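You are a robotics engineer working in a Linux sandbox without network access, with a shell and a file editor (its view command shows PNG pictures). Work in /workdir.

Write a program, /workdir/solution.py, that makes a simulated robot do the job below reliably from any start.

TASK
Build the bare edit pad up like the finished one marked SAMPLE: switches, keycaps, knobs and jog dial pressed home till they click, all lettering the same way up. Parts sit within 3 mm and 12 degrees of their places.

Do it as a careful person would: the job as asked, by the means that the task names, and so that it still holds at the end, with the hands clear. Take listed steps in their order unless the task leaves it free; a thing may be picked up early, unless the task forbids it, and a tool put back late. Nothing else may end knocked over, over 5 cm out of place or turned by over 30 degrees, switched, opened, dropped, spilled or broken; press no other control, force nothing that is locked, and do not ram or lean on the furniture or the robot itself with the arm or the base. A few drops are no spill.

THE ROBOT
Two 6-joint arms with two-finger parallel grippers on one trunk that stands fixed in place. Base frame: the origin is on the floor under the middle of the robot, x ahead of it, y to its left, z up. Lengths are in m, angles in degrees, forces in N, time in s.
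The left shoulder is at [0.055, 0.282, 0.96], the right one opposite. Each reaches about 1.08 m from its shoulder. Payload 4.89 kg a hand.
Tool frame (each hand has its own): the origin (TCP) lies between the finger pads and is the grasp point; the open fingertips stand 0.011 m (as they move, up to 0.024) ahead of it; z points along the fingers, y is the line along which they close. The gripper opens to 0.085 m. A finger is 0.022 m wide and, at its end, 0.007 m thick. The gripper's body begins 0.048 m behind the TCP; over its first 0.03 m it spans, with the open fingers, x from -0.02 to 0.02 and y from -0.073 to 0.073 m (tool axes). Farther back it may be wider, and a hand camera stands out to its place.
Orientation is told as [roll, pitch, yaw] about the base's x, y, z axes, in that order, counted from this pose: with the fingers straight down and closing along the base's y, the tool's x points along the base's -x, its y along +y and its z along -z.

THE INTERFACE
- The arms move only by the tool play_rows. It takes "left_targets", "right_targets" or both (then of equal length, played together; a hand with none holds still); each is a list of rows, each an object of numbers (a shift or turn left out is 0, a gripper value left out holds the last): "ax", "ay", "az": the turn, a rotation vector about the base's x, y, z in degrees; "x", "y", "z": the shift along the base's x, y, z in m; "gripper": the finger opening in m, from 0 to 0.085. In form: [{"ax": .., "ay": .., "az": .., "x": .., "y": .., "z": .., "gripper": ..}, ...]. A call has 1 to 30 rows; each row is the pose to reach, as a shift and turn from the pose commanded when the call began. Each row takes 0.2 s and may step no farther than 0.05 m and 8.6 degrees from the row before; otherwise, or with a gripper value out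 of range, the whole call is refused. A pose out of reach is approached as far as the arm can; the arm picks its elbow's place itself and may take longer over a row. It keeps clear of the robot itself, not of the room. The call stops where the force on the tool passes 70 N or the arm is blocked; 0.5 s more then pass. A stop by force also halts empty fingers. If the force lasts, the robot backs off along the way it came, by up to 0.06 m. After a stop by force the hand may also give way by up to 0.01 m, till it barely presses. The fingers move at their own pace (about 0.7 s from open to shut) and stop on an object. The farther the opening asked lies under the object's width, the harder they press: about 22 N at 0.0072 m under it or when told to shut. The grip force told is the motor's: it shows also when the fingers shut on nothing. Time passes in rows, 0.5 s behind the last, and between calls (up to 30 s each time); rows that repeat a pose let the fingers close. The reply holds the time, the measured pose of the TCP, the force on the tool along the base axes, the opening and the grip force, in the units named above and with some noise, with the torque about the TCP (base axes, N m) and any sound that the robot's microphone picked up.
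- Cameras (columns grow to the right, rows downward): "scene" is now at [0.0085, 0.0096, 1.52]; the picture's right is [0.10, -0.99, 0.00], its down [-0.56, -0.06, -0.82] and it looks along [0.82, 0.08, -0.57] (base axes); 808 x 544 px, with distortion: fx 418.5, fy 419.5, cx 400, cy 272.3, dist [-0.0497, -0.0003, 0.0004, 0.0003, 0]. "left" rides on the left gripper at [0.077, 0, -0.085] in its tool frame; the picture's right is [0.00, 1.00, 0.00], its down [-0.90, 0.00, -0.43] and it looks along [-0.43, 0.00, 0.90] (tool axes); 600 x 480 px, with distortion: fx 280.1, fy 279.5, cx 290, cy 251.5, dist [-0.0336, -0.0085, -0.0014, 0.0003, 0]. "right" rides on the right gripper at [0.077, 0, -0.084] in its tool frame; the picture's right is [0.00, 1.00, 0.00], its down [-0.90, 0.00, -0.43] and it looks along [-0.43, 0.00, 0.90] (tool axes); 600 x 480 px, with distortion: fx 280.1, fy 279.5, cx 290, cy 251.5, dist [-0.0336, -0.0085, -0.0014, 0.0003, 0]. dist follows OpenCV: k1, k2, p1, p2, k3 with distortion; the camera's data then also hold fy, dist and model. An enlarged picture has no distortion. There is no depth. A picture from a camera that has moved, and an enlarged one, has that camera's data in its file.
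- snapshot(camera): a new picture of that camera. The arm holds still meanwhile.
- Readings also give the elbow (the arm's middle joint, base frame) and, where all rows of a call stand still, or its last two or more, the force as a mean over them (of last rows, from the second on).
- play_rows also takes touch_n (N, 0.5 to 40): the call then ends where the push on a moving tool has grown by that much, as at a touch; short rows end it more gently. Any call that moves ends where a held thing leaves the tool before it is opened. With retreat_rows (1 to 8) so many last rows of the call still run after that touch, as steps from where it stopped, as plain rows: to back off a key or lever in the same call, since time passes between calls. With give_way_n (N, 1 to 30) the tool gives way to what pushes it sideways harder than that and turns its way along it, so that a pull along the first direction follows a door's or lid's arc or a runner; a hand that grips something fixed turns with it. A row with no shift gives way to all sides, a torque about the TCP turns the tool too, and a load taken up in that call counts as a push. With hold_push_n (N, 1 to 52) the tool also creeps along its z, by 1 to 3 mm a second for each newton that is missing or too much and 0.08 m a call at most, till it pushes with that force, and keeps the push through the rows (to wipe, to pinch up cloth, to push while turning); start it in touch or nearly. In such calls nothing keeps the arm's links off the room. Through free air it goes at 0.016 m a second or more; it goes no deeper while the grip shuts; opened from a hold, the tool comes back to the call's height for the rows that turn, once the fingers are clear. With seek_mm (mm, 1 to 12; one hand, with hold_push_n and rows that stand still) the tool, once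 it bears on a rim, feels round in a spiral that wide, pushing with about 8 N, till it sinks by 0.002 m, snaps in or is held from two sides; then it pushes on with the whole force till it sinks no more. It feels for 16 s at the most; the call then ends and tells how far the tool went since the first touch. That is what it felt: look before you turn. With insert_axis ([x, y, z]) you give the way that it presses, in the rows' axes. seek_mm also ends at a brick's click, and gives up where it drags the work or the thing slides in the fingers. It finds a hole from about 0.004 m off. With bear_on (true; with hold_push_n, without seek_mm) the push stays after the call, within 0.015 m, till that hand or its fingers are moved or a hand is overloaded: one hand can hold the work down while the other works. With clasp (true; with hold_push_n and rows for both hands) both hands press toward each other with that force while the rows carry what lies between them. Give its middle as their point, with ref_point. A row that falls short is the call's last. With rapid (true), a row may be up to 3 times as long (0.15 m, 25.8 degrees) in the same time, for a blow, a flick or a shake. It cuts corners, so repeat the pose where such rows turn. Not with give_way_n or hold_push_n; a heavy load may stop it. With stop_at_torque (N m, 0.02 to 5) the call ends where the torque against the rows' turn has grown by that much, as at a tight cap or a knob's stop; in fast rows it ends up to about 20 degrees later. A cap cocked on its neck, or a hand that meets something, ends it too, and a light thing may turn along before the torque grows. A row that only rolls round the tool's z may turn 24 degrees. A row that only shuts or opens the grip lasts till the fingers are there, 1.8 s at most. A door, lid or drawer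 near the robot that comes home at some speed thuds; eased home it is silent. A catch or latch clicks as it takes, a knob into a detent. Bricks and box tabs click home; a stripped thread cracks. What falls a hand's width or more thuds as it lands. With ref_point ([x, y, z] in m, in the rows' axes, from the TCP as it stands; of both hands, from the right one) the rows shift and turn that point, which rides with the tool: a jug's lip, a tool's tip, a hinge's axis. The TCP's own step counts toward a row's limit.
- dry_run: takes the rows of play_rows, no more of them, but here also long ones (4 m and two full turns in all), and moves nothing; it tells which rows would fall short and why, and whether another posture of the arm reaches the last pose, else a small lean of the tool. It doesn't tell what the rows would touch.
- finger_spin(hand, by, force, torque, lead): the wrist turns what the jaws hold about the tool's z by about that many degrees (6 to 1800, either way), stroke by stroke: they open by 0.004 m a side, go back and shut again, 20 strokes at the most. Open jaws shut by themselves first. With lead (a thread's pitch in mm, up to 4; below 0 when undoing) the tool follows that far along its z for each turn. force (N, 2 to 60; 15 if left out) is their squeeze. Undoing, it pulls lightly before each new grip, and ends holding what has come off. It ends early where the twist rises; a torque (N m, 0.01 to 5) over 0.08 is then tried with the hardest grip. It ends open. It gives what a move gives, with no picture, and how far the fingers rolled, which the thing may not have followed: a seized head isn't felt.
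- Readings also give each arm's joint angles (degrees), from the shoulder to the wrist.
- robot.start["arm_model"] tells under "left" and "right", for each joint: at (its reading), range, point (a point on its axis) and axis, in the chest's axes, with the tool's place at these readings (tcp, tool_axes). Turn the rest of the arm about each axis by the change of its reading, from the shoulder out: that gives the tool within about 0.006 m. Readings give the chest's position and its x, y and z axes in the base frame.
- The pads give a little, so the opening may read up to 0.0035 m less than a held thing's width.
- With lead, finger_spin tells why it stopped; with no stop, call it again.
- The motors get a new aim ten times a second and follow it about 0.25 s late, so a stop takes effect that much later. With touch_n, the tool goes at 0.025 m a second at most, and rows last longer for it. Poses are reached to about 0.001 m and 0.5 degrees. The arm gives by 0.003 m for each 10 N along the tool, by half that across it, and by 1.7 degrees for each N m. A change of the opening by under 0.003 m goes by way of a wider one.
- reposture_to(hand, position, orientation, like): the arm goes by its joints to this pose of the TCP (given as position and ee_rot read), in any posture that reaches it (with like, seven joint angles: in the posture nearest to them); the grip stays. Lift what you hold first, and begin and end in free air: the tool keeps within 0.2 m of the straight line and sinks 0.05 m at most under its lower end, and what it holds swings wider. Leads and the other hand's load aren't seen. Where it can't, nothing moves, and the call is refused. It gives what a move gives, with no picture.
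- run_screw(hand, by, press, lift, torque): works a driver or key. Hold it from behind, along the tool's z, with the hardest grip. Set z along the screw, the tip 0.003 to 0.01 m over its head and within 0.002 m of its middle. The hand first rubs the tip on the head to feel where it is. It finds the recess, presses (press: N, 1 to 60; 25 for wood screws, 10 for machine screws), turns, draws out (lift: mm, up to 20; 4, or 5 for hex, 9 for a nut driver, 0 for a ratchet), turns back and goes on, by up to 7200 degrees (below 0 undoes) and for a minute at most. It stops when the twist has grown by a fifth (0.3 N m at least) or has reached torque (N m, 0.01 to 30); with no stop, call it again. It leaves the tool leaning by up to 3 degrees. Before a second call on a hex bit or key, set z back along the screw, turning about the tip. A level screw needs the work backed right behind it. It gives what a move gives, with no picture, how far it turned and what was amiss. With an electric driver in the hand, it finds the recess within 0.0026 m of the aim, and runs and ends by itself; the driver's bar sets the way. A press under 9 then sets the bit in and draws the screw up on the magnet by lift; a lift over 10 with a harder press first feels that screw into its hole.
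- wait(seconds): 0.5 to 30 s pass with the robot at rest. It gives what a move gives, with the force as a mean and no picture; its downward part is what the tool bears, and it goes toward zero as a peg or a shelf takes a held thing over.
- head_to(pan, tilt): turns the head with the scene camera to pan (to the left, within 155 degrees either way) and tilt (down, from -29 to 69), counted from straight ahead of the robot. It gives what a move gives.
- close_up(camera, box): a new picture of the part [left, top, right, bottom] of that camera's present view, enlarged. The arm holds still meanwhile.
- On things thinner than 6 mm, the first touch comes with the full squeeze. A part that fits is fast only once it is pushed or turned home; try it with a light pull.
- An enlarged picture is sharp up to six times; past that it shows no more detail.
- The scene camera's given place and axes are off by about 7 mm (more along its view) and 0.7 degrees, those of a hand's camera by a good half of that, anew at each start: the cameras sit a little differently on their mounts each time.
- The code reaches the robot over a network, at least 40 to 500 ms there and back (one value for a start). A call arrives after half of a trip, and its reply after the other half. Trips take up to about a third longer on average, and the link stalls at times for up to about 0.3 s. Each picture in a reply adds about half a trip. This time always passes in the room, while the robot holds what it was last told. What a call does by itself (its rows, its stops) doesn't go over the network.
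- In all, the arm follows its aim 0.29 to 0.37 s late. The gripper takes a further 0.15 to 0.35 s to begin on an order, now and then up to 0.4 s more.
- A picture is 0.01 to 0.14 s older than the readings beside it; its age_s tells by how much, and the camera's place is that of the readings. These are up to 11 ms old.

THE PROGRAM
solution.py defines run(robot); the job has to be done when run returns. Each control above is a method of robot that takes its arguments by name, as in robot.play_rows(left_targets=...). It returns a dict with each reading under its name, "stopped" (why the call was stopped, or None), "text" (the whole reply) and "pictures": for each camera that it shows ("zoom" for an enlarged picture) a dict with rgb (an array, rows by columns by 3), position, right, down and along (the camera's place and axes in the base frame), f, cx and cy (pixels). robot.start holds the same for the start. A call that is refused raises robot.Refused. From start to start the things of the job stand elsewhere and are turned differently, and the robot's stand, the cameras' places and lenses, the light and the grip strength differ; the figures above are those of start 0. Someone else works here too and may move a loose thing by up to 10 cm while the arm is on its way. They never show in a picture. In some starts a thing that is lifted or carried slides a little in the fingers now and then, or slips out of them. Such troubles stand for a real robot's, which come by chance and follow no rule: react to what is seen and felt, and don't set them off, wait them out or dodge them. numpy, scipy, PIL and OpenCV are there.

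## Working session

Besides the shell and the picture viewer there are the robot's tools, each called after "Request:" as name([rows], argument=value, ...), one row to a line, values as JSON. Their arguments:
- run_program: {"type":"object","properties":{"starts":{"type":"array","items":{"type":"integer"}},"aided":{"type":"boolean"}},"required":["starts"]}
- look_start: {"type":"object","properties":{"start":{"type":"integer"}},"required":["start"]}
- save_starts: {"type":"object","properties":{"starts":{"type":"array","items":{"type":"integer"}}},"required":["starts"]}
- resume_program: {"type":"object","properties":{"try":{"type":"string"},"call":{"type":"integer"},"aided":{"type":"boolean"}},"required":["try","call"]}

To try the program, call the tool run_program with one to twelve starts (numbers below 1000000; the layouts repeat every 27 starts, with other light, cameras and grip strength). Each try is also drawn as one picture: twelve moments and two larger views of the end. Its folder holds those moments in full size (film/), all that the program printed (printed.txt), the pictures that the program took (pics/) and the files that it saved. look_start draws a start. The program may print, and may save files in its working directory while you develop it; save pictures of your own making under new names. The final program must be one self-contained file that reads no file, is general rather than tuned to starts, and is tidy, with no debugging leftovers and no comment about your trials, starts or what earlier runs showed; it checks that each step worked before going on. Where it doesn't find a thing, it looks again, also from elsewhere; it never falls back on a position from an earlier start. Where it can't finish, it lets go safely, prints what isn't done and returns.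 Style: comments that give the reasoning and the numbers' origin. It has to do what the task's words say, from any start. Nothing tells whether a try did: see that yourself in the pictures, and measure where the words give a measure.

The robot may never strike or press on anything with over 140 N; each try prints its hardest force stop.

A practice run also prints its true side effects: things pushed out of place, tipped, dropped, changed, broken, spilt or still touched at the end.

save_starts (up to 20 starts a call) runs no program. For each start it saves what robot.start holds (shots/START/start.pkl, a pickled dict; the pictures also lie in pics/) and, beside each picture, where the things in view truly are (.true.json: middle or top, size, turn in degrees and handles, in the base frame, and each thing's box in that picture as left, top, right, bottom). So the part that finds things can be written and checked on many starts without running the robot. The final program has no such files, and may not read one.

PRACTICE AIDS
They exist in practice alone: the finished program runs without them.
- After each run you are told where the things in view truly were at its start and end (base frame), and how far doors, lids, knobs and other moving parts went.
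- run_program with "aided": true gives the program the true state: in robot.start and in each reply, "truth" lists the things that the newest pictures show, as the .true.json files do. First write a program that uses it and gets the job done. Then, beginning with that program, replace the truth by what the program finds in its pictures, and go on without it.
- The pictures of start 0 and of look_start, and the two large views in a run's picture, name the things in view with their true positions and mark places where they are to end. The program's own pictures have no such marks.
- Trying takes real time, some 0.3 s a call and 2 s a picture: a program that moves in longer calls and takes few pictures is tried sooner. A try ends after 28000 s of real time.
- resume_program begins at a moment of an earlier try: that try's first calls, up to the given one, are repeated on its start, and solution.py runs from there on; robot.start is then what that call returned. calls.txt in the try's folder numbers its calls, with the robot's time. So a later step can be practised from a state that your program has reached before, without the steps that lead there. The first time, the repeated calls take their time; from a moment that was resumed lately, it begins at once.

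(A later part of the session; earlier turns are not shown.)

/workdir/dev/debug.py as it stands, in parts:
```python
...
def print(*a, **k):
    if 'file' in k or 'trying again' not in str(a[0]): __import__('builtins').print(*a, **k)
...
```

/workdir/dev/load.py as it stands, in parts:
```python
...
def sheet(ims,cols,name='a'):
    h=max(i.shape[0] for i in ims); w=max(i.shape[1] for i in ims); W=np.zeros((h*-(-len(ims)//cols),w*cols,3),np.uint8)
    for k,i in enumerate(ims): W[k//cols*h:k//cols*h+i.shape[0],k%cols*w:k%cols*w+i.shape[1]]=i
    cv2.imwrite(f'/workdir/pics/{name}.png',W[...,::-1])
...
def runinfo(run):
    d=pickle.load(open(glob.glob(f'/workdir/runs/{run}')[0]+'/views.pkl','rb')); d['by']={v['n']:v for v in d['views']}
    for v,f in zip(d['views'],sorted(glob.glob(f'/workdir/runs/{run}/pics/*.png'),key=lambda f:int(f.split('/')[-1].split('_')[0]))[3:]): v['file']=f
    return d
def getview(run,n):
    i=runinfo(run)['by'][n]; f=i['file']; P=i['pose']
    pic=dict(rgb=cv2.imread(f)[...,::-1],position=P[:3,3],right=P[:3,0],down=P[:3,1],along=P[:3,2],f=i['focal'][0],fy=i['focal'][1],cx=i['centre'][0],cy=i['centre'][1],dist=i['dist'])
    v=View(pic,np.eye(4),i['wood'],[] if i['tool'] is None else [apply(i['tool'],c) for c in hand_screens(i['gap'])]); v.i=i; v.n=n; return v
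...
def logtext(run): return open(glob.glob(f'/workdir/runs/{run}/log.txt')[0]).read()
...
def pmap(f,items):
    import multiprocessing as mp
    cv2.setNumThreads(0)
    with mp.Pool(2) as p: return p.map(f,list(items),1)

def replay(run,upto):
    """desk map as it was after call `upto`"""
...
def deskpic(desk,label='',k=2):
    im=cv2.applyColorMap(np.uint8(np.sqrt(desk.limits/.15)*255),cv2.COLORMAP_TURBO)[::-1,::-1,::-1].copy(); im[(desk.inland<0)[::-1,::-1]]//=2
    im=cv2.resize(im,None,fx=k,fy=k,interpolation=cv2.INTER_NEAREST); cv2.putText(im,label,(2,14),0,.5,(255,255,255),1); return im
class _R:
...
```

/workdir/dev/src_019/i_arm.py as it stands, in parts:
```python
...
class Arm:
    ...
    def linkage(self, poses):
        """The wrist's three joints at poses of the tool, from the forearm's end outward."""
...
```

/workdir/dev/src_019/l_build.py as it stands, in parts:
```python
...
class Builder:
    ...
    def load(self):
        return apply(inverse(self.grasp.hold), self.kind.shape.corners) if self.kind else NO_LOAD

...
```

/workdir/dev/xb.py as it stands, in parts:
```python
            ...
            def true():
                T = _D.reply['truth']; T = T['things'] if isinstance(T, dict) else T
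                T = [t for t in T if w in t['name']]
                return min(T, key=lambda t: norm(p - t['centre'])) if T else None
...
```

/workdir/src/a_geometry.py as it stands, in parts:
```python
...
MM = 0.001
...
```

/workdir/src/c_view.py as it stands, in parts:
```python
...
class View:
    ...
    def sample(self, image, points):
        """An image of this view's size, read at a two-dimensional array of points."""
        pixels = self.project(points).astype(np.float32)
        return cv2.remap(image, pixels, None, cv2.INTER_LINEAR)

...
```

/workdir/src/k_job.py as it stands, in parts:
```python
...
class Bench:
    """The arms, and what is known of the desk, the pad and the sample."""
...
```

```bash
cd /workdir && cat dev/mock.py dev/debug.py dev/load.py dev/tid.py dev/tg.py dev/build.sh dev/ev.sh dev/odd.sh dev/sub.py
```

```text
"""Kinematic stand-in for the robot, to catch logic errors offline."""
import sys,os,pickle,json,glob,time
os.chdir('/workdir'); exec(compile(open('solution.py').read(),'solution.py','exec'))
RGB=dict(red=(175,25,22),orange=(215,100,18),yellow=(190,145,20),green=(50,115,50),blue=(45,80,140),purple=(110,55,125),white=(215,190,160),black=(28,26,25),grey=(125,115,105),pad=(72,72,72),wood=(178,132,78),tray=(85,52,35))
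def faces_of(h):
    H=ConvexHull(h); out=[]
    for e in np.unique(H.equations.round(5),axis=0):
        p=h[abs(h@e[:3]+e[3])<2e-5]; c=p.mean(0); a=unit(p[0]-c); b=np.cross(e[:3],a)
        out.append((e[:3],p[np.argsort(np.arctan2((p-c)@b,(p-c)@a))]))
    return out
class Thing:
    def __init__(s,name,shape,cols,pose,kind=None,word=None):
        s.name,s.shape,s.pose,s.kind,s.word=name,shape,pose,kind,word; s.bodies=[(faces_of(h),RGB[c],h.mean(0)) for h,c in zip(shape.hulls,cols)]; s.on=None; s.cols=cols
CAPS=list(zip('blue orange purple white red green black yellow'.split(),'UNDO MARK SOLO SAVE REC PLAY STOP LOOP'.split()))
def part(i,pose):
    if i<8: return Thing('switch',SWITCH.shape,['black','white','red'],pose,SWITCH)
    if i<16: k=keycap(CAPS[i-8][0]); return Thing(k.name,k.shape,[CAPS[i-8][0]],pose,k,CAPS[i-8][1])
    return Thing('knob',KNOB.shape,['black'],pose,KNOB) if i<18 else Thing('dial',DIAL.shape,['grey'],pose,DIAL)
SEATS=seats_for([keycap(c) for c,_ in CAPS])
class Mock:
    class Refused(Exception): pass
    def __init__(s,seed,trouble):
        s.rng=r=np.random.default_rng(seed); s.trouble=trouble; st=pickle.load(open('shots/0/start.pkl','rb')); s.start=st; s.clock=0
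        s.tool={k:pose_of(st[k+'_position'],DOWNWARD) for k in('left','right')}; s.gap=dict(left=.085,right=.085); s.held={}
        s.lens={k:View(st['pictures'][k]) for k in('left','right','scene')}; s.mount={k:inverse(s.tool[k])@s.lens[k].given for k in s.tool}
        s.err={k:pose_of(r.normal(0,.003,3),turn(r.normal(0,.3,3))) for k in s.lens}; s.headpose=s.lens['scene'].given
        P=np.array([r.uniform(.795,.895),r.uniform(0,.2),.78]); s.edge=P[0]-.16
        s.pad=Thing('pad',BARE,['pad']+['grey']*6,pose_of(P+UP*PAD_HEIGHT,turn(UP*(-90 if seed%5 else r.uniform(-180,180)))))
        S=pose_of(P+[r.uniform(-.04,.07),r.uniform(-.29,-.225),.069],turn(UP*(-90+r.uniform(-8,8)))@turn(X*62))
        box=lambda c,hx,hy,h,at:Thing(c,body('grey',[(hy,0),(hy,h)],longer=hx-hy),[c],pose_of(P+at))
        s.things=[s.pad,Thing('sample',CASE,['pad'],S),box('tray',36,75,12,[-.05,.2,0]),box('yellow',40,60,35,[.21,.2,0]),box('pad',90,75,50,[.25,.38,0]),box('black',90,90,60,[.08,-.58,0])]
        fixed=list(s.things); s.things+=[part(i,S@pose_of(x.foot)) for i,x in enumerate(SEATS)]; s.parts=[]
        for i in range(19):
            t=part(i,np.eye(4))
            while True:
                p=P+[r.uniform(-.14,.12),r.uniform(-.44,.05) if 8<=i<16 else r.uniform(-.1,.42),0]
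                if all(norm(p-o.pose[:3,3])>.016+(t.kind.width+o.kind.width)/2 for o in s.parts) and not (p[1]<P[1]-.1 and p[0]>S[0,3]-.06) and not any((top_of(o.shape.planes[0],o.pose,p+grid(.02+t.kind.width/2,.005))>0).any() for o in fixed): break
            t.pose=shifted(t.shape.resting(turn(UP*r.uniform(0,360))@turn(Y*(r.choice(t.kind.tipped) if r.random()<trouble else 0))),p); s.parts.append(t)
        s.things+=s.parts; s.kin={k:Arm(s,k) for k in s.tool}
    def reply(s,stopped=None,text='',**k):
        d=dict(stopped=stopped,text=text,clock=s.clock,**k)
        for a in s.tool: d.update({a+'_position':s.tool[a][:3,3].copy(),a+'_ee_rot':Rotation.from_matrix(s.tool[a][:3,:3]@DOWNWARD).as_euler('xyz',degrees=True),a+'_finger_gap':s.gap[a],a+'_force':[0,0,0]})
        return d
    def wait(s,seconds): s.clock+=seconds; return s.reply()
    def head_to(s,pan,tilt): s.headpose=pose_of([.0085,.0096,1.52],turn(UP*pan)@turn(Y*tilt)@np.array([[0,0,1],[-1,0,0],[0,-1,0.]])); return s.reply()
    def snapshot(s,camera): return dict(stopped=None,text='',pictures={camera:s.render(camera,[0,0,*s.lens[camera].size])})
    def close_up(s,camera,box): return dict(stopped=None,text='',pictures=dict(zoom=s.render(camera,box)))
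    def render(s,cam,box):
        L=s.lens[cam]; k=L.size[0]/(box[2]-box[0]); G=s.headpose if cam=='scene' else s.tool[cam]@s.mount[cam]
        im=np.full(L.rgb.shape,25,np.uint8); pic=dict(rgb=im[:8,:8],position=G[:3,3],right=G[:3,0],down=G[:3,1],along=G[:3,2],f=L.focal[0]*k,cx=(L.centre[0]-box[0])*k,cy=(L.centre[1]-box[1])*k)
        v=View(pic,s.err[cam]); im=cv2.resize(im,None,fx=3,fy=3)
        def poly(p,c):
            if ((p-v.eye)@v.pose[:3,2]).min()>.01: cv2.fillConvexPoly(im,((v.project(p)*3+1)*16).round().astype(np.int32),tuple(map(float,c)),cv2.LINE_8,4)
        sq=np.array([[-1,-1,0],[1,-1,0],[1,1,0],[-1,1,0.]])
        for c in lattice(s.edge+.05+np.arange(6)*.1,np.arange(-8,10)*.1,[.78]): poly(c+sq*.0502,RGB['wood'])
        for t in sorted(s.things,key=lambda t:(t.kind is not None,t.word is not None and (t.on is not None or t not in s.parts),-norm(apply(t.pose,t.shape.middle)-v.eye))):
            e=apply(inverse(t.pose),v.eye); order=range(len(t.bodies))
            for j in order if e[2]>.005 else order[::-1]:
                for n,p in t.bodies[j][0]:
                    if n@(e-p[0])>0: poly(apply(t.pose,p),np.array(t.bodies[j][1])*(.75+.28*(t.pose[:3,:3]@n)@[-.3,.3,.9]))
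                if t.name=='switch' and j==1 and e[2]>.0116: poly(apply(t.pose,sq*.0035+UP*.0116),RGB['red'])
                if t.name=='pad' and j==0:
                    for c in SOCKETS: poly(apply(t.pose,c+sq*.0082),(170,160,150)); poly(apply(t.pose,c+sq*.0075),(12,12,12))
            if t.word and e[2]>.012 and (t.pose[:3,3]-v.eye)@v.pose[:3,2]>.03:
                w=cv2.getTextSize(t.word,0,2,6)[0][0]; T=np.zeros((56,w),np.uint8); cv2.putText(T,t.word,(0,49),0,2,255,7)
                H=cv2.getPerspectiveTransform(np.float32([[0,56],[w,56],[w,0],[0,0]]),np.float32(v.project(apply(t.pose,sq*[.006,.0021,0]+UP*.0113))*3+1))
                im[cv2.warpPerspective(T,H,im.shape[1::-1],flags=cv2.INTER_NEAREST)>127]=(30,30,30) if t.cols[0] in('orange','yellow','white') else RGB['white']
        im=cv2.GaussianBlur(cv2.resize(im,tuple(L.size),interpolation=cv2.INTER_AREA),(0,0),.8)
        pic['rgb']=np.uint8((im+s.rng.normal(0,1.5,im.shape)).clip(0,255)); return pic
    def land(s,t,tilt=None):
        R=t.pose[:3,:3]; now=tilt_of(t.pose); tilt=min((0,*t.kind.tipped),key=lambda a:abs(a-now)) if tilt is None else tilt
        ax=unit(np.cross(UP,R[:,2])) if 3<now<177 else R[:,1]; c=apply(t.pose,t.shape.middle); c[2]=.78
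        R=turn(ax*tilt)@turn(-unit(np.cross(UP,R[:,2]))*now)@R
        t.pose=shifted(t.shape.resting(R),c+UP*max(top_of(o.shape.planes[0],o.pose,c) for o in s.things[:3:2]))
    def play_rows(s,left_targets=None,right_targets=None,**kw):
        a='left' if left_targets else 'right'; rows=left_targets or right_targets; T0=s.tool[a]; text=''; assert len(rows)<=30; s.clock+=.7
        if len(rows)>8 and s.rng.random()<s.trouble/3:
            t=s.pad if s.rng.random()<.3 else s.rng.choice(s.parts)
            if t.on is None and a not in s.held:
                t.pose=shifted(spun(t.pose,s.rng.uniform(-15,15)),s.rng.uniform(-.025,.025,3)*[1,1,0]); _log('MOCK moved',t.name)
                for o in s.parts:
                    if o.on is not None: o.pose=s.pad.pose@o.on
        if 'hold_push_n' in kw and 'seek_mm' not in kw:
            d=np.array([rows[-1][k] for k in 'xyz']); tip=apply(T0,UP*fingertip(0)); t=min(s.parts,key=lambda t:norm(apply(t.pose,t.shape.middle)-tip)); t.pose=shifted(t.pose,d); s.land(t); s.tool[a]=shifted(T0,d); return s.reply()
        if 'seek_mm' in kw:
            if a not in s.held: return s.reply('seek')
            t,G=s.held[a]
            for x in SEATS:
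                q=inverse(s.pad.pose)@t.pose
                if x.kind.name==t.kind.name and norm((q[:3,3]-x.foot)[:2])<.003:
                    q[:3,3]=x.foot; t.on=q; t.pose=s.pad.pose@q; s.tool[a]=t.pose@inverse(G); return s.reply('seek','heard: snap' if s.rng.random()<.9 else '')
            return s.reply('seek')
        for r in rows:
            T=pose_of(T0[:3,3]+[r.get(k,0) for k in 'xyz'],turn([r.get('a'+k,0) for k in 'xyz'])@T0[:3,:3]); s.clock+=.2
            if norm((T-s.tool[a])[:3,3])>.05 or norm(turn_of(T[:3,:3]@s.tool[a][:3,:3].T))>8.6: raise s.Refused('step')
            st,ro=s.kin[a].posture(T)
            if st>.817 or abs(ro)>175: return s.reply('short %.3f %.0f'%(st,ro))
            s.tool[a]=T
            pts=apply(T,np.vstack(hand_points(s.gap[a])))
            if pts[:,2].min()<.779: _log('MOCK hits desk')
            for o in s.things:
                if norm(o.pose[:3,3]-T[:3,3])<.25 and o is not s.held.get(a,[0])[0] and kw.get('touch_n',0)<10:
                    q=apply(inverse(o.pose),pts); d=min((q@p[:,:3].T+p[:,3]).max(1).min() for p in o.shape.planes)
                    if d<-.0005: _log('MOCK hits',o.name,'%.1f'%(d/MM))
            if a not in s.held and kw.get('touch_n',0)>=10:
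                tip=apply(T,UP*fingertip(0))
                for o in s.parts:
                    top=apply(o.pose,2*o.shape.middle)
                    if norm((tip-top)[:2])<.012 and pts[:,2].min()<top[2]: s.tool[a]=shifted(T,UP*(top[2]-pts[:,2].min())); return s.reply('touch')
            if a in s.held:
                t,G=s.held[a]; t.pose=T@G
                if kw.get('touch_n',0)>=10:
                    for x in SEATS:
                        q=inverse(s.pad.pose)@t.pose
                        if x.kind.name==t.kind.name and norm((q[:3,3]-x.foot)[:2])<.001 and q[2,3]<x.foot[2]:
                            q[:3,3]=x.foot; t.on=q; t.pose=s.pad.pose@q; s.tool[a]=t.pose@inverse(G); return s.reply('touch','heard: snap')
                if not kw and t.on is None and t.pose[2,3]>.8 and s.rng.random()<s.trouble/40:
                    del s.held[a]; s.gap[a]=0; s.land(t,s.rng.choice([0,*t.kind.tipped])); _log('MOCK drop',t.name,_p(t.pose)); return s.reply('left the tool')
            if 'gripper' in r:
                g=r['gripper']
                if a in s.held:
                    if g>s.gap[a]:
                        t=s.held.pop(a)[0]; s.gap[a]=g
                        if t.on is None: s.land(t)
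                else:
                    for t in s.parts:
                        c=apply(inverse(T)@t.pose,t.shape.middle)
                        if t.on is None and g<t.kind.width<s.gap[a] and abs(c[0])<.013 and abs(c[1])<.004 and 0<c[2]<.028: s.held[a]=(t,inverse(T)@t.pose); g=t.kind.width
                    s.gap[a]=g
        return s.reply(None,text)
if __name__=='__main__':
    seed=int(sys.argv[1]); m=Mock(seed,float(sys.argv[2])); d=f'/tmp/mock{seed}'; os.makedirs(d,exist_ok=True); os.chdir(d); open('log.txt','w')
    run(m); print('mock',seed,'seated',sum(t.on is not None for t in m.parts),'cap yaws',[round(heading(t.on[:3,0])) for t in m.parts[8:16] if t.on is not None],'clock',round(m.clock))

# ==== DEVELOPMENT HOOKS ====
import pickle, time, traceback
np.set_printoptions(suppress=True, precision=1, linewidth=250, legacy='1.25')
class _D: n = 0; clock = 0; views = []; bench = None; truth = None; f = None
def _log(*a):
    if _D.f is None: _D.f = open('log.txt', 'a')
    print('%4d %5.0f' % (_D.n, _D.clock), *a, file=_D.f, flush=True)
class _Proxy:
    def __init__(s, r): s.r = r; s.start = r.start; s.Refused = r.Refused
    def __getattr__(s, name):
        def call(**kw):
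            _D.n += 1
            reply = getattr(s.r, name)(**kw)
            _D.clock = reply.get('clock', _D.clock); _D.reply = reply
            if name == 'snapshot' and 'truth' in reply and kw['camera'] != 'scene':
                t = reply['truth']; t = t if isinstance(t, list) else t['things']; _D.truth = _D.truth or set()
                for x in t:
                    if any(w in x['name'] for w in ('key switch', 'keycap', 'small pad', 'jog')):
                        key = (x['name'], *np.round(np.array(x['centre']) / .003))
                        if key not in _D.truth: _D.truth.add(key); _log('      truth', x['name'], np.array(x['centre']) / MM, x.get('yaw'), x.get('tilt'))
            heard = [l for l in reply['text'].splitlines() if 'heard' in l]
            if (reply['stopped'] and 'seek_mm' not in kw) or heard: _log('   !', name, (reply['stopped'] or '')[:70], heard)
            return reply
        return call
def _p(pose): return 'None' if pose is None else '%s yaw %.1f tilt %.1f' % (pose[:3, 3] / MM, heading(pose[:3, 0]), tilt_of(pose))
def _hook(owner, name, after):
    old = getattr(owner, name) if owner else globals()[name]
    def new(*a, **k):
        t = time.process_time(); r = old(*a, **k); _D.dt = time.process_time() - t
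        after(r, *a, **k); return r
    setattr(owner, name, new) if owner else globals().__setitem__(name, new)
def _view(v, cam, picture):
    v.n = _D.n; arm = getattr(cam, 'arm', None); B = getattr(_D, 'builder', None)
    _D.views.append(dict(n=_D.n, name=cam.name, pose=v.pose.copy(), wood=v.wood, focal=v.focal, centre=v.centre, dist=v.dist, tool=arm and arm.tool, gap=arm and arm.gap,
        hold=B and B.grasp and B.grasp.hold, kind=B and B.kind and B.kind.name, pad=_D.bench and _D.bench.pad, done=_D.bench and [s.done for s in _D.bench.seats]))
_hook(Camera, 'view_of', _view); _hook(HandCamera, 'view_of', _view)
_hook(Bench, '__init__', lambda r, s, *a: setattr(_D, 'bench', s))
_hook(Builder, '__init__', lambda r, s, *a: setattr(_D, 'builder', s))
_hook(None, 'solve_mount', lambda r, s, *a: _log('mount', len(s), r[0][:3, 3] / MM, turn_of(r[0][:3, :3]), _p(r[1]), 'miss %.2f' % (r[2] / MM)))
_hook(Bench, 'read_sample', lambda r, s: _log('sample', _p(s.sample), [x.kind.name[:3] for x in s.seats[8:16]]))
_hook(Bench, 'survey', lambda r, s: _log('survey'))
_old_identify = identify
def identify(views, wanted, kinds, place, *a):
    t = time.process_time(); r = _old_identify(views, wanted, kinds, place, *a); k = r[1]
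    _log('  id', wanted.name, [v.n for v in views], place / MM, '->', k.name, 'q %.2f' % r[0], _p(r[2]), 'cpu %.1f' % (time.process_time() - t),
         *(['%.2f' % np.mean([lettering_match(v, k, spun(r[2], a)) for v in views]) for a in range(0, 360, 90)] if k.lettering is not None else []))
    return r
_hook(Bench, 'examine', lambda r, s, kind, place: r[1] is None and _log('  nothing', kind.name, place / MM))
def _grasp(g, s, pose, *a):
    t = pose @ g.hold; w = s.kind.width; d = isinstance(g, Drag)
    _log('  grasp', s.kind.name, g.arm.side, 'DRAG %s' % (g.way / MM) if d else 'cost %.1f ' % g.cost + ('seat' if g.lying is None else 'DESK tilt %.0f' % tilt_of(g.lying)), 'slant %.0f' % angle_between(t[:3, 2], -UP), 'lean %.0f' % angle_between(g.hold[:3, 2], -UP), 'tip', apply(g.hold, UP * fingertip(w)) / MM, 'stretch %.3f roll %.0f' % g.arm.posture(t), 'clash %.1f' % clash(g.arm, s.relief, t, 0 if d else w + OPENING), 'cpu %.1f' % _D.dt)
_hook(GraspPlanner, 'choose', _grasp)
_old_settle = Arm.settle
def _settle(s, goal, *a, **k):
    e0 = (s.tool - goal)[:3, 3] / MM; n = _D.n; r = _old_settle(s, goal, *a, **k)
    _log('    settle', e0, '->', (s.tool - goal)[:3, 3] / MM, _D.n - n, 'rot', turn_of(s.tool[:3, :3] @ goal[:3, :3].T)); _D.goal = goal; return r
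Arm.settle = _settle
_hook(Builder, 'pick', lambda r, s, kind, *a: _log('  picked', kind.name, 'gap %.1f' % (s.arm.gap / MM)))
_hook(Builder, 'press', lambda r, s: _log('  press', s.kind.name, r, 'end', (s.arm.tool - shifted(_D.goal, -UP * (s.kind.stroke + 3 * MM)))[:3, 3] / MM, (_D.reply['stopped'] or '')[28:75]))
_hook(Builder, 'push_home', lambda r, s, seat: _log('  push_home', seat.kind.name, r))
_hook(None, 'judged', lambda r, v, *a: setattr(_D, 'j', (r, v[0].n)))
_hook(Builder, 'is_home', lambda r, s, seat, **k: _log('  home', seat.kind.name, r, _D.j[1], 'q %.2f' % _D.j[0][0], _p(inverse(s.bench.pad @ pose_of(seat.foot)) @ _D.j[0][2])))
_old_follow = Bench.follow_pad
def _follow(s, view, *a, **k):
    old = s.pad; t = time.process_time(); r = _old_follow(s, view, *a, **k)
    _log('    pad', view.n, r, '%.2f' % agreement(view, pad_shape(s.seats), s.pad), 'moved', (s.pad - old)[:3, 3] / MM, '%.2f' % wrap(heading(s.pad[:3, 0]) - heading(old[:3, 0])), 'cpu %.1f' % (time.process_time() - t)); return r
Bench.follow_pad = _follow
_old_hold = Builder.check_hold
def _held(s, view):
    old = s.grasp.hold
    try: _old_hold(s, view)
    finally: _log('    held', s.kind.name, view.n, *['%.2f' % agreement(view, s.kind.shape, s.arm.tool @ inverse(h)) for h in (old, s.grasp.hold)], (inverse(s.grasp.hold) - inverse(old))[:3, 3] / MM, 'gap %.1f' % (s.arm.gap / MM))
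Builder.check_hold = _held
_hook(Builder, 'set_down', lambda r, s, *a: _log('  set down', r / MM))
_hook(Builder, 'fill', lambda r, s, seat, *a: _log('SEAT', s.bench.seats.index(seat), seat.kind.name, seat.done))
_hook(Mishap, '__init__', lambda r, s, *a: _log('MISHAP', *a))
_old_play = Arm.play
def _play(s, poses, gap=None, **o):
    B = getattr(_D, 'builder', None)
    if 'truth' in s.robot.start and B and B.kind and len(poses) > 3 and not o and gap is None and norm((poses[0] - poses[-1])[:3, 3]) > .02:
        if not hasattr(_D, 'rng'): _D.rng = np.random.default_rng(int(1e4 * sum(s.robot.start['left_position']))); _D.drops = 0
        if _D.rng.random() < DROP_RATE.get(B.kind.name, DROP_RATE['cap']) and _D.drops < 6:
            _D.drops += 1; k = int(_D.rng.integers(0, len(poses) + 2))
            if k: _old_play(s, poses[:k])
            _old_play(s, (poses + poses[-1:] * 6)[k:k + 4], B.kind.width + .008); r = _old_play(s, [s.aim] * 2, 0)
            _log('FORCED DROP', B.kind.name, B.held[:3, 3] / MM); return {**r, 'stopped': 'left the tool'}
    return _old_play(s, poses, gap, **o)
Arm.play = _play
DROP_RATE = {'switch': .14, 'cap': .14, 'knob': .3, 'jog dial': .4}
def print(*a, **k):
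    if 'file' in k or 'trying again' not in str(a[0]): __import__('builtins').print(*a, **k)
_run = run
def run(robot):
    t = time.time()
    try: _run(_Proxy(robot))
    except Exception: _log(traceback.format_exc()); print(traceback.format_exc()[-600:])
    b = _D.bench
    _log('END pad', _p(b.pad), 'real %.0f cpu %.0f' % (time.time() - t, time.process_time()))
    pickle.dump(dict(views=_D.views, letters=[(s.kind.name, s.kind.lettering) for s in b.seats[8:16]], sample=b.sample, desk=b.desk and b.desk.height), open('views.pkl', 'wb'))
import glob,pickle,time,sys,os
for _f in sorted(glob.glob('/workdir/src/*.py')): exec(compile(open(_f).read(),_f,'exec'))
np.set_printoptions(suppress=True,precision=2,linewidth=200,legacy='1.25')
def draw(v,shape,pose,k=1.0,crop=None):
    im=cv2.resize(v.rgb,None,fx=k,fy=k,interpolation=cv2.INTER_CUBIC)
    if pose is not None:
        for u in edge_pixels(v,shape,pose)[1]: cv2.circle(im,tuple(((u+.5)*k-.5).round().clip(-9999,9999).astype(int)),1,(0,255,0),-1)
    if crop: im=cv2.getRectSubPix(im,crop,tuple(map(float,(v.project(apply(pose,shape.middle))*k).round())))
    return im
def sheet(ims,cols,name='a'):
    h=max(i.shape[0] for i in ims); w=max(i.shape[1] for i in ims); W=np.zeros((h*-(-len(ims)//cols),w*cols,3),np.uint8)
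    for k,i in enumerate(ims): W[k//cols*h:k//cols*h+i.shape[0],k%cols*w:k%cols*w+i.shape[1]]=i
    cv2.imwrite(f'/workdir/pics/{name}.png',W[...,::-1])
def old_views(f):
    CAL=pickle.load(open('dev/cal.pkl','rb')); L=pickle.load(open(f,'rb')); pad=CAL[f,'pad']@pose_of(-X*.5*MM); V={}
    for side,tag in (('scene','sz'),('left','wide'),('right','wide')):
        vs=[View(l['pic'],CAL.get((f,side),np.eye(4))) for l in L if l['tag']==tag and l['side']==side]
        if side=='scene':
            p=find_sockets(vs[1])[0]; a=apply(p,SOCKETS.mean(0))-vs[1].eye; b=apply(pad,SOCKETS.mean(0))-vs[1].eye
            for v in vs: v.pose[:3,:3]=turn(np.degrees(np.cross(unit(a),unit(b))))@v.pose[:3,:3]
        else:
            for v in vs: v.unhidden[295:,:200]=0; v.unhidden[295:,385:]=0; v.unhidden[430:]=0
        w=wood_shade(vs[side=='scene'],pad)
        for v in vs: v.wood=w
        V[side]=vs
    return V,pad,L
import re,functools
@functools.lru_cache(None)
def runinfo(run):
    d=pickle.load(open(glob.glob(f'/workdir/runs/{run}')[0]+'/views.pkl','rb')); d['by']={v['n']:v for v in d['views']}
    for v,f in zip(d['views'],sorted(glob.glob(f'/workdir/runs/{run}/pics/*.png'),key=lambda f:int(f.split('/')[-1].split('_')[0]))[3:]): v['file']=f
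    return d
def getview(run,n):
    i=runinfo(run)['by'][n]; f=i['file']; P=i['pose']
    pic=dict(rgb=cv2.imread(f)[...,::-1],position=P[:3,3],right=P[:3,0],down=P[:3,1],along=P[:3,2],f=i['focal'][0],fy=i['focal'][1],cx=i['centre'][0],cy=i['centre'][1],dist=i['dist'])
    v=View(pic,np.eye(4),i['wood'],[] if i['tool'] is None else [apply(i['tool'],c) for c in hand_screens(i['gap'])]); v.i=i; v.n=n; return v
def kind_of(run,name):
    return {'switch':SWITCH,'knob':KNOB,'jog dial':DIAL}.get(name) or keycap(name.split()[0],dict(runinfo(run)['letters'])[name])
def cases(pattern):
    for f in sorted(glob.glob(f'/workdir/runs/{pattern}/log.txt')):
        run=f.split('/')[-2]
        for m in re.finditer(r'locate (.*?) \[(\d+), (\d+)\] ([-\d.]+) \[(.*?)\]',open(f).read()):
            yield run,m[1],(int(m[2]),int(m[3])),float(m[4]),np.array(m[5].split(),float)*MM
def crop(v,p,w=.045,size=200,label=''):
    k=size/(w*v.scale_at(p)); u=v.project(p)
    im=cv2.warpAffine(v.rgb,np.array([[k,0,size/2-k*u[0]],[0,k,size/2-k*u[1]]]),(size,size),flags=cv2.INTER_AREA)
    cv2.putText(im,label,(2,12),0,.42,(0,255,255),1,cv2.LINE_AA); return im
def seats_at(run,v):
    seats=seats_for([kind_of(run,k) for k,_ in runinfo(run)['letters']])
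    for s,d in zip(seats,v.i['done']): s.done=d
    return seats
def logtext(run): return open(glob.glob(f'/workdir/runs/{run}/log.txt')[0]).read()
def places(pattern):
    for f in sorted(glob.glob(f'/workdir/runs/{pattern}/log.txt')):
        run=f.split('/')[-2]
        for m in re.finditer(r'PLACE (.*?) \[(\d+), (\d+)\] \[(.*?)\]',open(f).read()):
            yield run,m[1],(int(m[2]),int(m[3])),np.array(m[4].split(),float)*MM
def all_kinds(run): return [SWITCH]+[kind_of(run,k) for k,_ in runinfo(run)['letters']]+[KNOB,DIAL]
def pmap(f,items):
    import multiprocessing as mp
    cv2.setNumThreads(0)
    with mp.Pool(2) as p: return p.map(f,list(items),1)

def replay(run,upto):
    """desk map as it was after call `upto`"""
    R=runinfo(run); L=logtext(run); sv=[int(m[1]) for m in re.finditer(r'^ *(\d+) +\d+ survey',L,re.M) if int(m[1])<=upto][-1]
    desk=Desk(R['by'][sv]['pad'],R['sample'])
    for n in range(sv-3,sv+1): desk.add(getview(run,n),R['by'][n]['pad'])
    desk.find_edge(); yield sv,desk
    for i in R['views']:
        if sv<i['n']<=upto and i['name']!='scene' and np.any(i['dist']):
            v=getview(run,i['n'])
            if i['kind']: v.hide(apply(i['tool']@inverse(i['hold']),kind_of(run,i['kind']).shape.corners))
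            desk.add(v,i['pad']); yield i['n'],desk
def deskpic(desk,label='',k=2):
    im=cv2.applyColorMap(np.uint8(np.sqrt(desk.limits/.15)*255),cv2.COLORMAP_TURBO)[::-1,::-1,::-1].copy(); im[(desk.inland<0)[::-1,::-1]]//=2
    im=cv2.resize(im,None,fx=k,fy=k,interpolation=cv2.INTER_NEAREST); cv2.putText(im,label,(2,14),0,.5,(255,255,255),1); return im
class _R:
    start=pickle.load(open('/workdir/shots/0/start.pkl','rb'))
def bench_at(run,n):
    b=Bench(_R()); R=runinfo(run); v=getview(run,n); b.pad=v.i['pad']; b.sample=R['sample']; b.seats=seats_at(run,v)
    for _,b.desk in replay(run,n): pass
    sv=[int(m[1]) for m in re.finditer(r'^ *(\d+) +\d+ survey',logtext(run),re.M)][1]
    if run<'017': b.sample=([p for p in (fit_sample(getview(run,k)) for k in range(sv-4,sv+1)) if p is not None]+[b.sample])[0]
    for a in b.arms: a.aim=a.tool=v.i['tool'] if a.side==v.i['name'] else a.parking
    b.arm=[a for a in b.arms if a.side==v.i['name']][0]
    return b
def found_at(run,n):
    m=re.search(r'id (.*?) \[(\d+), %d\] \[(.*?)\]'%n,logtext(run)); k=kind_of(run,m[1]); h=runinfo(run)['desk']
    return k,identify([getview(run,int(m[2])),getview(run,n)],k,[k],np.array(m[3].split(),float)*MM,h,h)[2]
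def reliefpic(rel,at,tool=None,gap=0,half=100,k=2,label=''):
    im=cv2.applyColorMap(np.uint8(np.sqrt(rel.heights.clip(0,.15)/.15)*255),cv2.COLORMAP_TURBO)[...,::-1]; c=rel.index(at)
    im=np.pad(im,((half,half),(half,half),(0,0)))[c[0]:c[0]+2*half,c[1]:c[1]+2*half]; im=cv2.resize(im,None,fx=k,fy=k,interpolation=cv2.INTER_NEAREST)
    if tool is not None:
        for pts,w in zip(hand_points(gap),(0,10)):
            p=apply(tool,pts)
            for q,d in zip((rel.index(p)-c+half)*k,rel.depths(p,w)): cv2.circle(im,(int(q[1]),int(q[0])),1+(w>0),(255,0,255) if d>0 else (255,255,255),-1)
    im=im[::-1,::-1].copy(); cv2.putText(im,label,(2,14),0,.5,(255,255,255),1); return im
def _p(pose): return 'None' if pose is None else '%s yaw %.1f tilt %.1f' % ((pose[:3, 3] / MM).round(1), heading(pose[:3, 0]), tilt_of(pose))
exec(open('dev/load.py').read())
def truth_at(run,n):
    T=[]
    for m in re.finditer(r'^ *(\d+) +\d+ +truth (.*?) \[(.*?)\] (\S+) (\S+)',logtext(run),re.M):
        if int(m[1])<=n: T.append((m[2],np.array(m[3].split(),float)*MM,float(m[5])))
    return T
def ids(pattern):
    for f in sorted(glob.glob(f'runs/{pattern}/log.txt')):
        run=f.split('/')[-2]
        for m in re.finditer(r' id (.*?) \[(\d+), (\d+)\] \[(.*?)\] -> (.*?) q ([-\d.]+)',open(f).read()):
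            yield run,m[1],(int(m[2]),int(m[3])),np.array(m[4].split(),float)*MM,m[5],float(m[6])
def redo(c):
    run,name,ns,place,seen,q=c; vs=[getview(run,n) for n in ns]; R=runinfo(run)
    b=Bench.__new__(Bench); b.pad=vs[1].i['pad']; b.sample=R['sample']; b.seats=seats_at(run,vs[1]); b.desk=type('D',(),dict(height=R['desk']))
    kind=[s.kind for s in b.seats if s.kind.name==name][0]
    for v in vs:
        for h in b.fitted(kind): v.hide(apply(h,kind.shape.corners))
    t=time.process_time()
    score,place=locate(vs,kind,place,b.desk.height+kind.shape.middle[2]+np.arange(0,46,3)*MM)
    quality,k,pose=identify(vs,kind,{s.kind for s in b.seats},place,b.ground_at(place),b.has_room)
    parts=None if pose is None else np.mean([(agreement(v,k.shape,refine([v],k.shape,pose,turns=(),reach=.4*MM)),colour_agreement(v,k.shape,pose),spill(v,k,pose)) for v in vs],0)
    return dict(c=c,score=score,place=place,q=quality,kind=k and k.name,pose=pose,mid=None if pose is None else apply(pose,k.shape.middle),parts=parts,cpu=time.process_time()-t)
def show(r):
    c=r['c']; print(c[0][:3],c[0][9:],c[1],c[2][1],'was %s %.2f'%(c[4][:5],c[5]),'loc %.2f'%r['score'],'->',r['kind'],'%.2f'%r['q'],*(() if r['pose'] is None else ((r['mid']/MM).round(),'tilt %.0f'%tilt_of(r['pose']),r['parts'])),'cpu %.0f'%r['cpu'])
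def pic(r,size=150):
    c=r['c']; out=[]
    for n in c[2]:
        v=getview(c[0],n); k=kind_of(c[0],r['kind'] or c[1]); v.rgb=draw(v,k.shape,r['pose'])
        out.append(crop(v,r['place'] if r['pose'] is None else r['mid'],.025+1.3*k.width,size,'%s:%d %s %.2f'%(c[0][9:],n,k.name[:5],r['q'])))
    return np.hstack(out)
if __name__=='__main__':
    HARD={'019_start17':(380,517,1102,1139,1319),'019_start18':(361,369,385,410,418,442,515),'019_start20':(1842,2444,2500,2581,1405,1719),'019_start26':(1176,1201,1242,1250),'018_start13':(1016,1024,726),'018_start119':(199,244,292)}
    C=[c for c in ids('01[89]*') if c[2][1] in HARD.get(c[0],())]+[('019_start26','jog dial',(1344,1365),np.array([.877,.055,.81]),'-',0)]
    R=pmap(redo,C)
    for r in R: show(r)
    sheet([pic(r) for r in R],5)
exec(open('dev/load.py').read())
def f(a):
    run,n=a.split(':'); n=int(n); b=bench_at(run,n); k,pose=found_at(run,n); seat=[s for s in b.seats if not s.done and s.kind.name==k.name][0]
    t0=time.process_time(); rel=b.relief([(k.shape,pose)]); spots=b.desk.free_spots(k,b.pad[:3,3]-.1*X)
    g=GraspPlanner(b.arms,rel,k,spots,[]).choose(pose,seat_poses(b.pad,seat)); t=pose@g.hold; d=isinstance(g,Drag); w=0 if d else k.width+OPENING
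    lab='%s %s slant %.0f clash %.1f'%(a[4:],'DRAG %s'%(g.way/MM).round() if d else 'seat' if g.lying is None else 'DESK',angle_between(t[:3,2],-UP),clash(g.arm,rel,t,w))
    print(lab,g.arm.side,'' if d else 'cost %.1f'%g.cost,apply(g.hold,UP*fingertip(w))/MM,'cpu %.1f'%(time.process_time()-t0))
    return [reliefpic(rel,pose[:3,3],t,w,label=lab),cv2.resize(getview(run,n-1).rgb,(500,400))]
sheet([np.hstack(r) for r in pmap(f,sys.argv[1:])],2)
#!/bin/sh
cd /workdir; cat $(LC_ALL=C ls src/*.py) "$@" > solution.py; python -c "import solution" && wc -l solution.py
#!/bin/sh
# events of one run between two call numbers
awk -v a=${2:-0} -v b=${3:-99999} '$1>=a && $1<=b' /workdir/runs/$1/log.txt | grep -E "${4:-MISHAP|False|push_home|Traceback|FORCED|DRAG|DESK|survey}" | grep -v "didn't arrive: left" | sed 's/ cpu [0-9.]*//; s/  */ /g' | cut -c1-${5:-130}
#!/bin/sh
# unusual events of runs
for f in /workdir/runs/$1*/log.txt; do echo "== $f  nothing: $(grep -c nothing $f) setdowns: $(grep -c 'set down' $f) surveys: $(grep -c survey $f)"; grep -E "MISHAP|False|push_home|Traceback|  ! " $f | grep -vE "it sank and bears again.*snap|the force on the tool changed" | cut -c1-${2:-150}; done
def sub(f,a,b,n=1):
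    p='/workdir/src/'+f if '/' not in f else '/workdir/'+f
    s=open(p).read(); assert s.count(a)>=1,(f,a); assert n==0 or s.count(a)==n,(f,a,s.count(a)); open(p,'w').write(s.replace(a,b))
def between(f,a,b,new):
    p='/workdir/src/'+f if '/' not in f else '/workdir/'+f
    s=open(p).read(); i=s.index(a); j=s.index(b,i+1) if b else len(s); open(p,'w').write(s[:i]+new+s[j:])
```

View /workdir/pics/a.png

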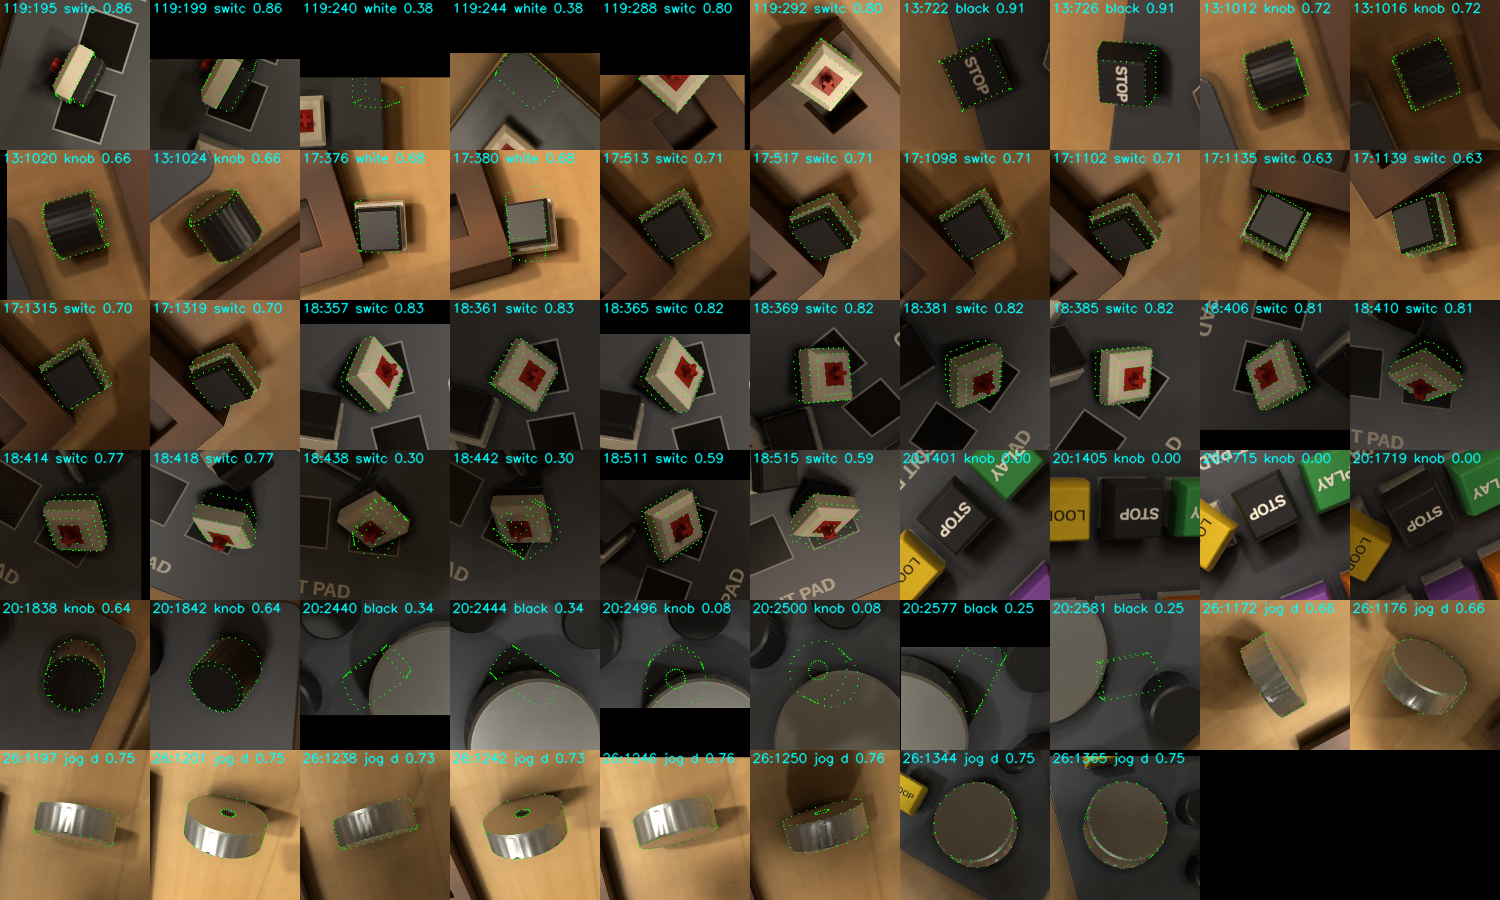

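```bash
cd /workdir && export OMP_NUM_THREADS=1 && time python dev/tid.py; ls runs | tail -40 | tr '\n' ' '; df -h /workdir | tail -1
```

```text
018 119 switch 199 was switc 0.82 loc 0.22 -> switch 0.86 [921. 142. 812.] tilt 90 [0.86 0.78 0.  ] cpu 3
018 119 switch 244 was switc 0.81 loc 0.14 -> white keycap 0.38 [939. 187. 813.] tilt 92 [0.38 0.6  0.  ] cpu 6
018 119 switch 292 was switc 0.55 loc 0.57 -> switch 0.80 [878. 245. 802.] tilt 1 [0.89 0.67 0.07] cpu 5
018 13 black keycap 726 was black 0.88 loc 0.78 -> black keycap 0.91 [798.  -2. 810.] tilt 0 [0.81 0.86 0.  ] cpu 3
018 13 knob 1016 was knob 0.71 loc 0.77 -> knob 0.72 [803. 163. 790.] tilt 92 [0.8  0.6  0.06] cpu 4
018 13 knob 1024 was knob 0.64 loc 0.64 -> knob 0.66 [803. 163. 790.] tilt 89 [0.81 0.53 0.1 ] cpu 4
019 17 switch 380 was white 0.66 loc 0.40 -> white keycap 0.68 [791. 294. 789.] tilt 92 [0.72 0.58 0.04] cpu 6
019 17 switch 517 was switc 0.63 loc 0.20 -> switch 0.71 [793. 293. 788.] tilt 160 [0.93 0.41 0.09] cpu 7
019 17 switch 1102 was switc 0.59 loc 0.23 -> switch 0.71 [792. 293. 788.] tilt 161 [0.94 0.37 0.07] cpu 7
019 17 switch 1139 was white 0.61 loc 0.42 -> switch 0.63 [793. 293. 788.] tilt 161 [0.93 0.32 0.13] cpu 6
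019 17 switch 1319 was switc 0.59 loc 0.20 -> switch 0.70 [793. 293. 788.] tilt 161 [0.92 0.39 0.08] cpu 7
019 18 switch 361 was switc 0.53 loc 0.97 -> switch 0.83 [827.  55. 809.] tilt 48 [0.88 0.94 0.  ] cpu 7
019 18 switch 369 was switc 0.55 loc 1.03 -> switch 0.82 [827.  55. 809.] tilt 49 [0.87 0.91 0.  ] cpu 7
019 18 switch 385 was switc 0.50 loc 0.92 -> switch 0.82 [827.  55. 810.] tilt 49 [0.87 0.79 0.  ] cpu 7
019 18 switch 410 was switc 0.44 loc 0.78 -> switch 0.81 [827.  56. 809.] tilt 48 [0.86 0.73 0.  ] cpu 7
019 18 switch 418 was switc 0.49 loc 0.46 -> switch 0.77 [827.  55. 809.] tilt 49 [0.85 0.7  0.05] cpu 6
019 18 switch 442 was switc 0.41 loc 0.29 -> switch 0.30 [826.  54. 812.] tilt 77 [0.53 0.29 0.06] cpu 5
019 18 switch 515 was switc 0.49 loc 0.56 -> switch 0.59 [826.  55. 815.] tilt 46 [0.64 0.62 0.  ] cpu 6
019 20 knob 1405 was knob 0.70 loc 0.52 -> None 0.00 cpu 3
019 20 knob 1719 was knob 0.71 loc 0.42 -> None 0.00 cpu 3
019 20 knob 1842 was knob 0.62 loc 0.50 -> knob 0.64 [821.  27. 821.] tilt 27 [0.88 0.32 0.05] cpu 4
019 20 knob 2444 was knob 0.51 loc 0.54 -> black keycap 0.34 [799.  46. 813.] tilt 92 [0.53 0.37 0.09] cpu 4
019 20 knob 2500 was knob 0.42 loc 0.23 -> knob 0.08 [801.  44. 813.] tilt 180 [0.34 0.26 0.1 ] cpu 3
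019 20 knob 2581 was knob 0.43 loc 0.40 -> black keycap 0.25 [805.  59. 813.] tilt 105 [0.4  0.44 0.09] cpu 4
019 26 jog dial 1176 was jog d 0.58 loc 0.37 -> jog dial 0.66 [931. 364. 802.] tilt 85 [0.85 0.38 0.  ] cpu 4
019 26 jog dial 1201 was jog d 0.72 loc 0.42 -> jog dial 0.75 [931. 363. 802.] tilt 85 [0.84 0.53 0.  ] cpu 3
019 26 jog dial 1242 was jog d 0.52 loc 0.36 -> jog dial 0.73 [931. 364. 802.] tilt 85 [0.84 0.49 0.  ] cpu 3
019 26 jog dial 1250 was jog d 0.52 loc 0.44 -> jog dial 0.76 [931. 363. 802.] tilt 85 [0.82 0.57 0.  ] cpu 4
019 26 jog dial 1365 was - 0.00 loc 0.21 -> jog dial 0.75 [878.  64. 819.] tilt 20 [0.89 0.56 0.11] cpu 3
013_start6 014_start0 014_start10 014_start16 014_start19 014_start2 014_start25 014_start3 014_start4 015_start0 015_start10 015_start16 015_start19 015_start2 015_start3 015_start4 016_start109 016_start113 016_start114 016_start115 016_start116 016_start117 016_start119 016_start120 016_start2 016_start3 017_start0 018_start119 018_start13 018_start14 018_start15 019_start14 019_start17 019_start18 019_start20 019_start21 019_start22 019_start23 019_start24 019_start26 /dev/vda        252G  7.5G   74G  10% /
real	1m12.628s
user	2m20.052s
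sys	0m0.939s
```

```bash
cd /workdir && export OMP_NUM_THREADS=1 && cat > dev/t.py <<'E'
exec(open('dev/load.py').read())
def f(run):
    out=[]
    sv=[int(m[1]) for m in re.finditer(r'^ *(\d+) +\d+ survey',logtext(run),re.M)]
    end=(sv[2]-8) if len(sv)>2 else 600
    for k,(n,d) in enumerate(replay(run,end)):
        if k==0: out.append(deskpic(d,run+' %d'%n,1))
    out.append(deskpic(d,'%d'%n,1))
    R=runinfo(run); n=[i['n'] for i in R['views'] if i['name']=='scene' and np.any(i['dist']) and i['n']<sv[1]][-1]
    v=getview(run,n); im=v.sample(v.rgb,d.cells)[::-1,::-1]
    return np.hstack(out+[im])
sheet(pmap(f,['019_start20','019_start17','019_start22','019_start26']),1)
E
python dev/t.py
```

```text
(no output)
```

View /workdir/pics/a.png

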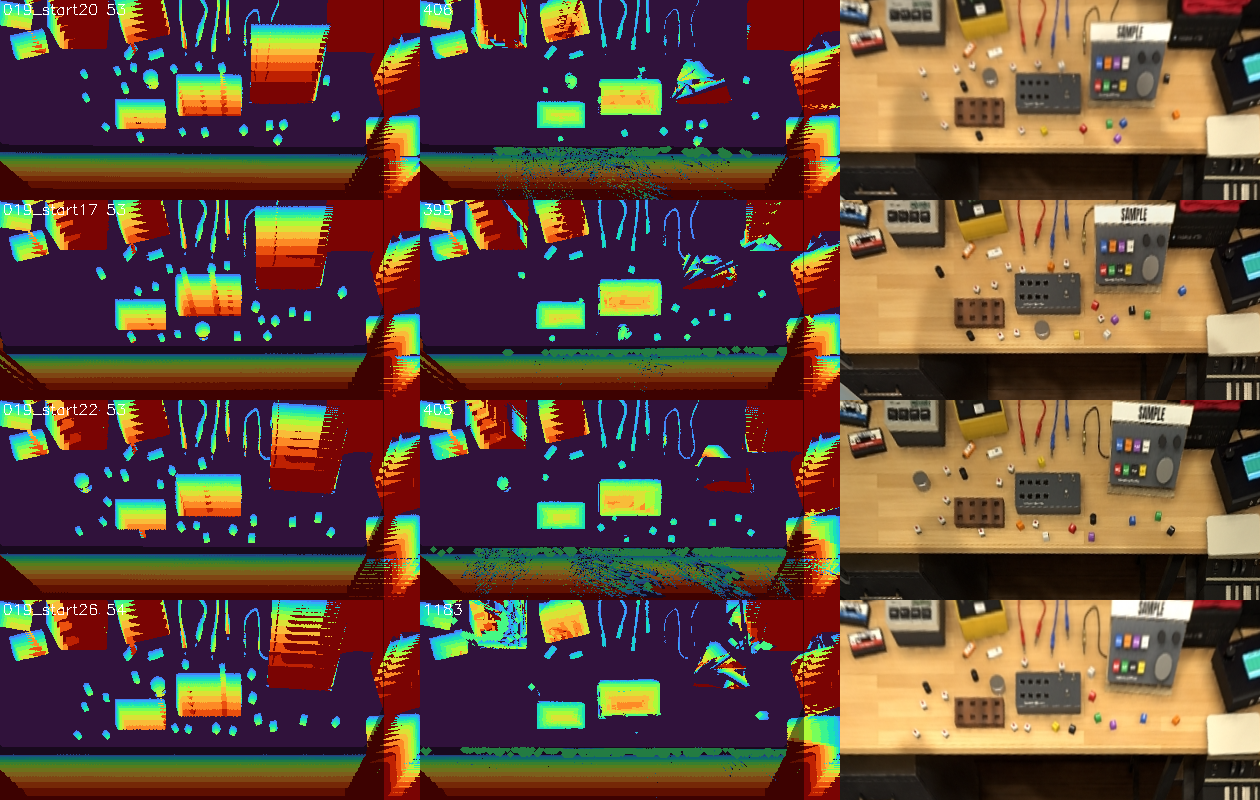

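```bash
cd /workdir && export OMP_NUM_THREADS=1 && python - <<'E'
import json,glob
for f in glob.glob('shots/20/pics/*scene*.true.json')+glob.glob('shots/0/pics/*scene*.true.json'):
    d=json.load(open(f)); t=d if isinstance(d,list) else d['things']
    print(f)
    for x in t:
        if not any(w in x['name'] for w in ('key switch','keycap')): print('  ',x['name'],x.get('centre') or x.get('top'),x.get('size'))
    break
E
ls runs/019_start20 runs/019_start20/film | head -40
cat > dev/t.py <<'E'
exec(open('dev/load.py').read())
run='019_start20'; R=runinfo(run); A=Bench(_R()).arms
last=None
for i in R['views']:
    if i['tool'] is not None:
        a=[a for a in A if a.side==i['name']][0]; j=np.array(a.linkage(i['tool']))
        if min(j[:,1].min(),i['tool'][1,3])<-.46 and np.any(i['dist']): print(i['n'],i['name'],(i['tool'][:3,3]/MM).round(),(j/MM).round().tolist())
E
python dev/t.py
```

```text
shots/20/pics/000_scene.true.json
   bare edit pad [0.795, 0.1, 0.798] [0.19, 0.1, 0.036]
runs/019_start20:
calls.txt
film
film.png
log.txt
pics
printed.txt
solution.py
views.pkl

runs/019_start20/film:
00_0s.png
01_79s.png
02_319s.png
03_611s.png
04_919s.png
05_1396s.png
06_1978s.png
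07_2438s.png
08_2890s.png
09_3512s.png
10_4409s.png
11_4818s.png
419 right [ 855. -302.  874.] [[756.0, -487.0, 1116.0], [769.0, -354.0, 1116.0], [868.0, -364.0, 1107.0]]
516 right [ 881. -279.  878.] [[785.0, -468.0, 1119.0], [794.0, -334.0, 1119.0], [893.0, -341.0, 1112.0]]
913 right [ 882. -281.  877.] [[785.0, -470.0, 1117.0], [794.0, -336.0, 1117.0], [894.0, -343.0, 1110.0]]
1285 right [ 633. -431.  963.] [[546.0, -538.0, 1218.0], [578.0, -408.0, 1218.0], [674.0, -432.0, 1201.0]]
1981 right [ 902. -285.  910.] [[723.0, -485.0, 1102.0], [737.0, -352.0, 1102.0], [832.0, -361.0, 1129.0]]
2531 right [ 649. -433.  964.] [[565.0, -541.0, 1220.0], [596.0, -411.0, 1220.0], [692.0, -434.0, 1202.0]]
2600 right [ 927. -524.  965.] [[749.0, -618.0, 1184.0], [786.0, -489.0, 1184.0], [881.0, -516.0, 1203.0]]
2604 right [ 926. -515.  970.] [[711.0, -612.0, 1161.0], [749.0, -483.0, 1161.0], [838.0, -510.0, 1196.0]]
```

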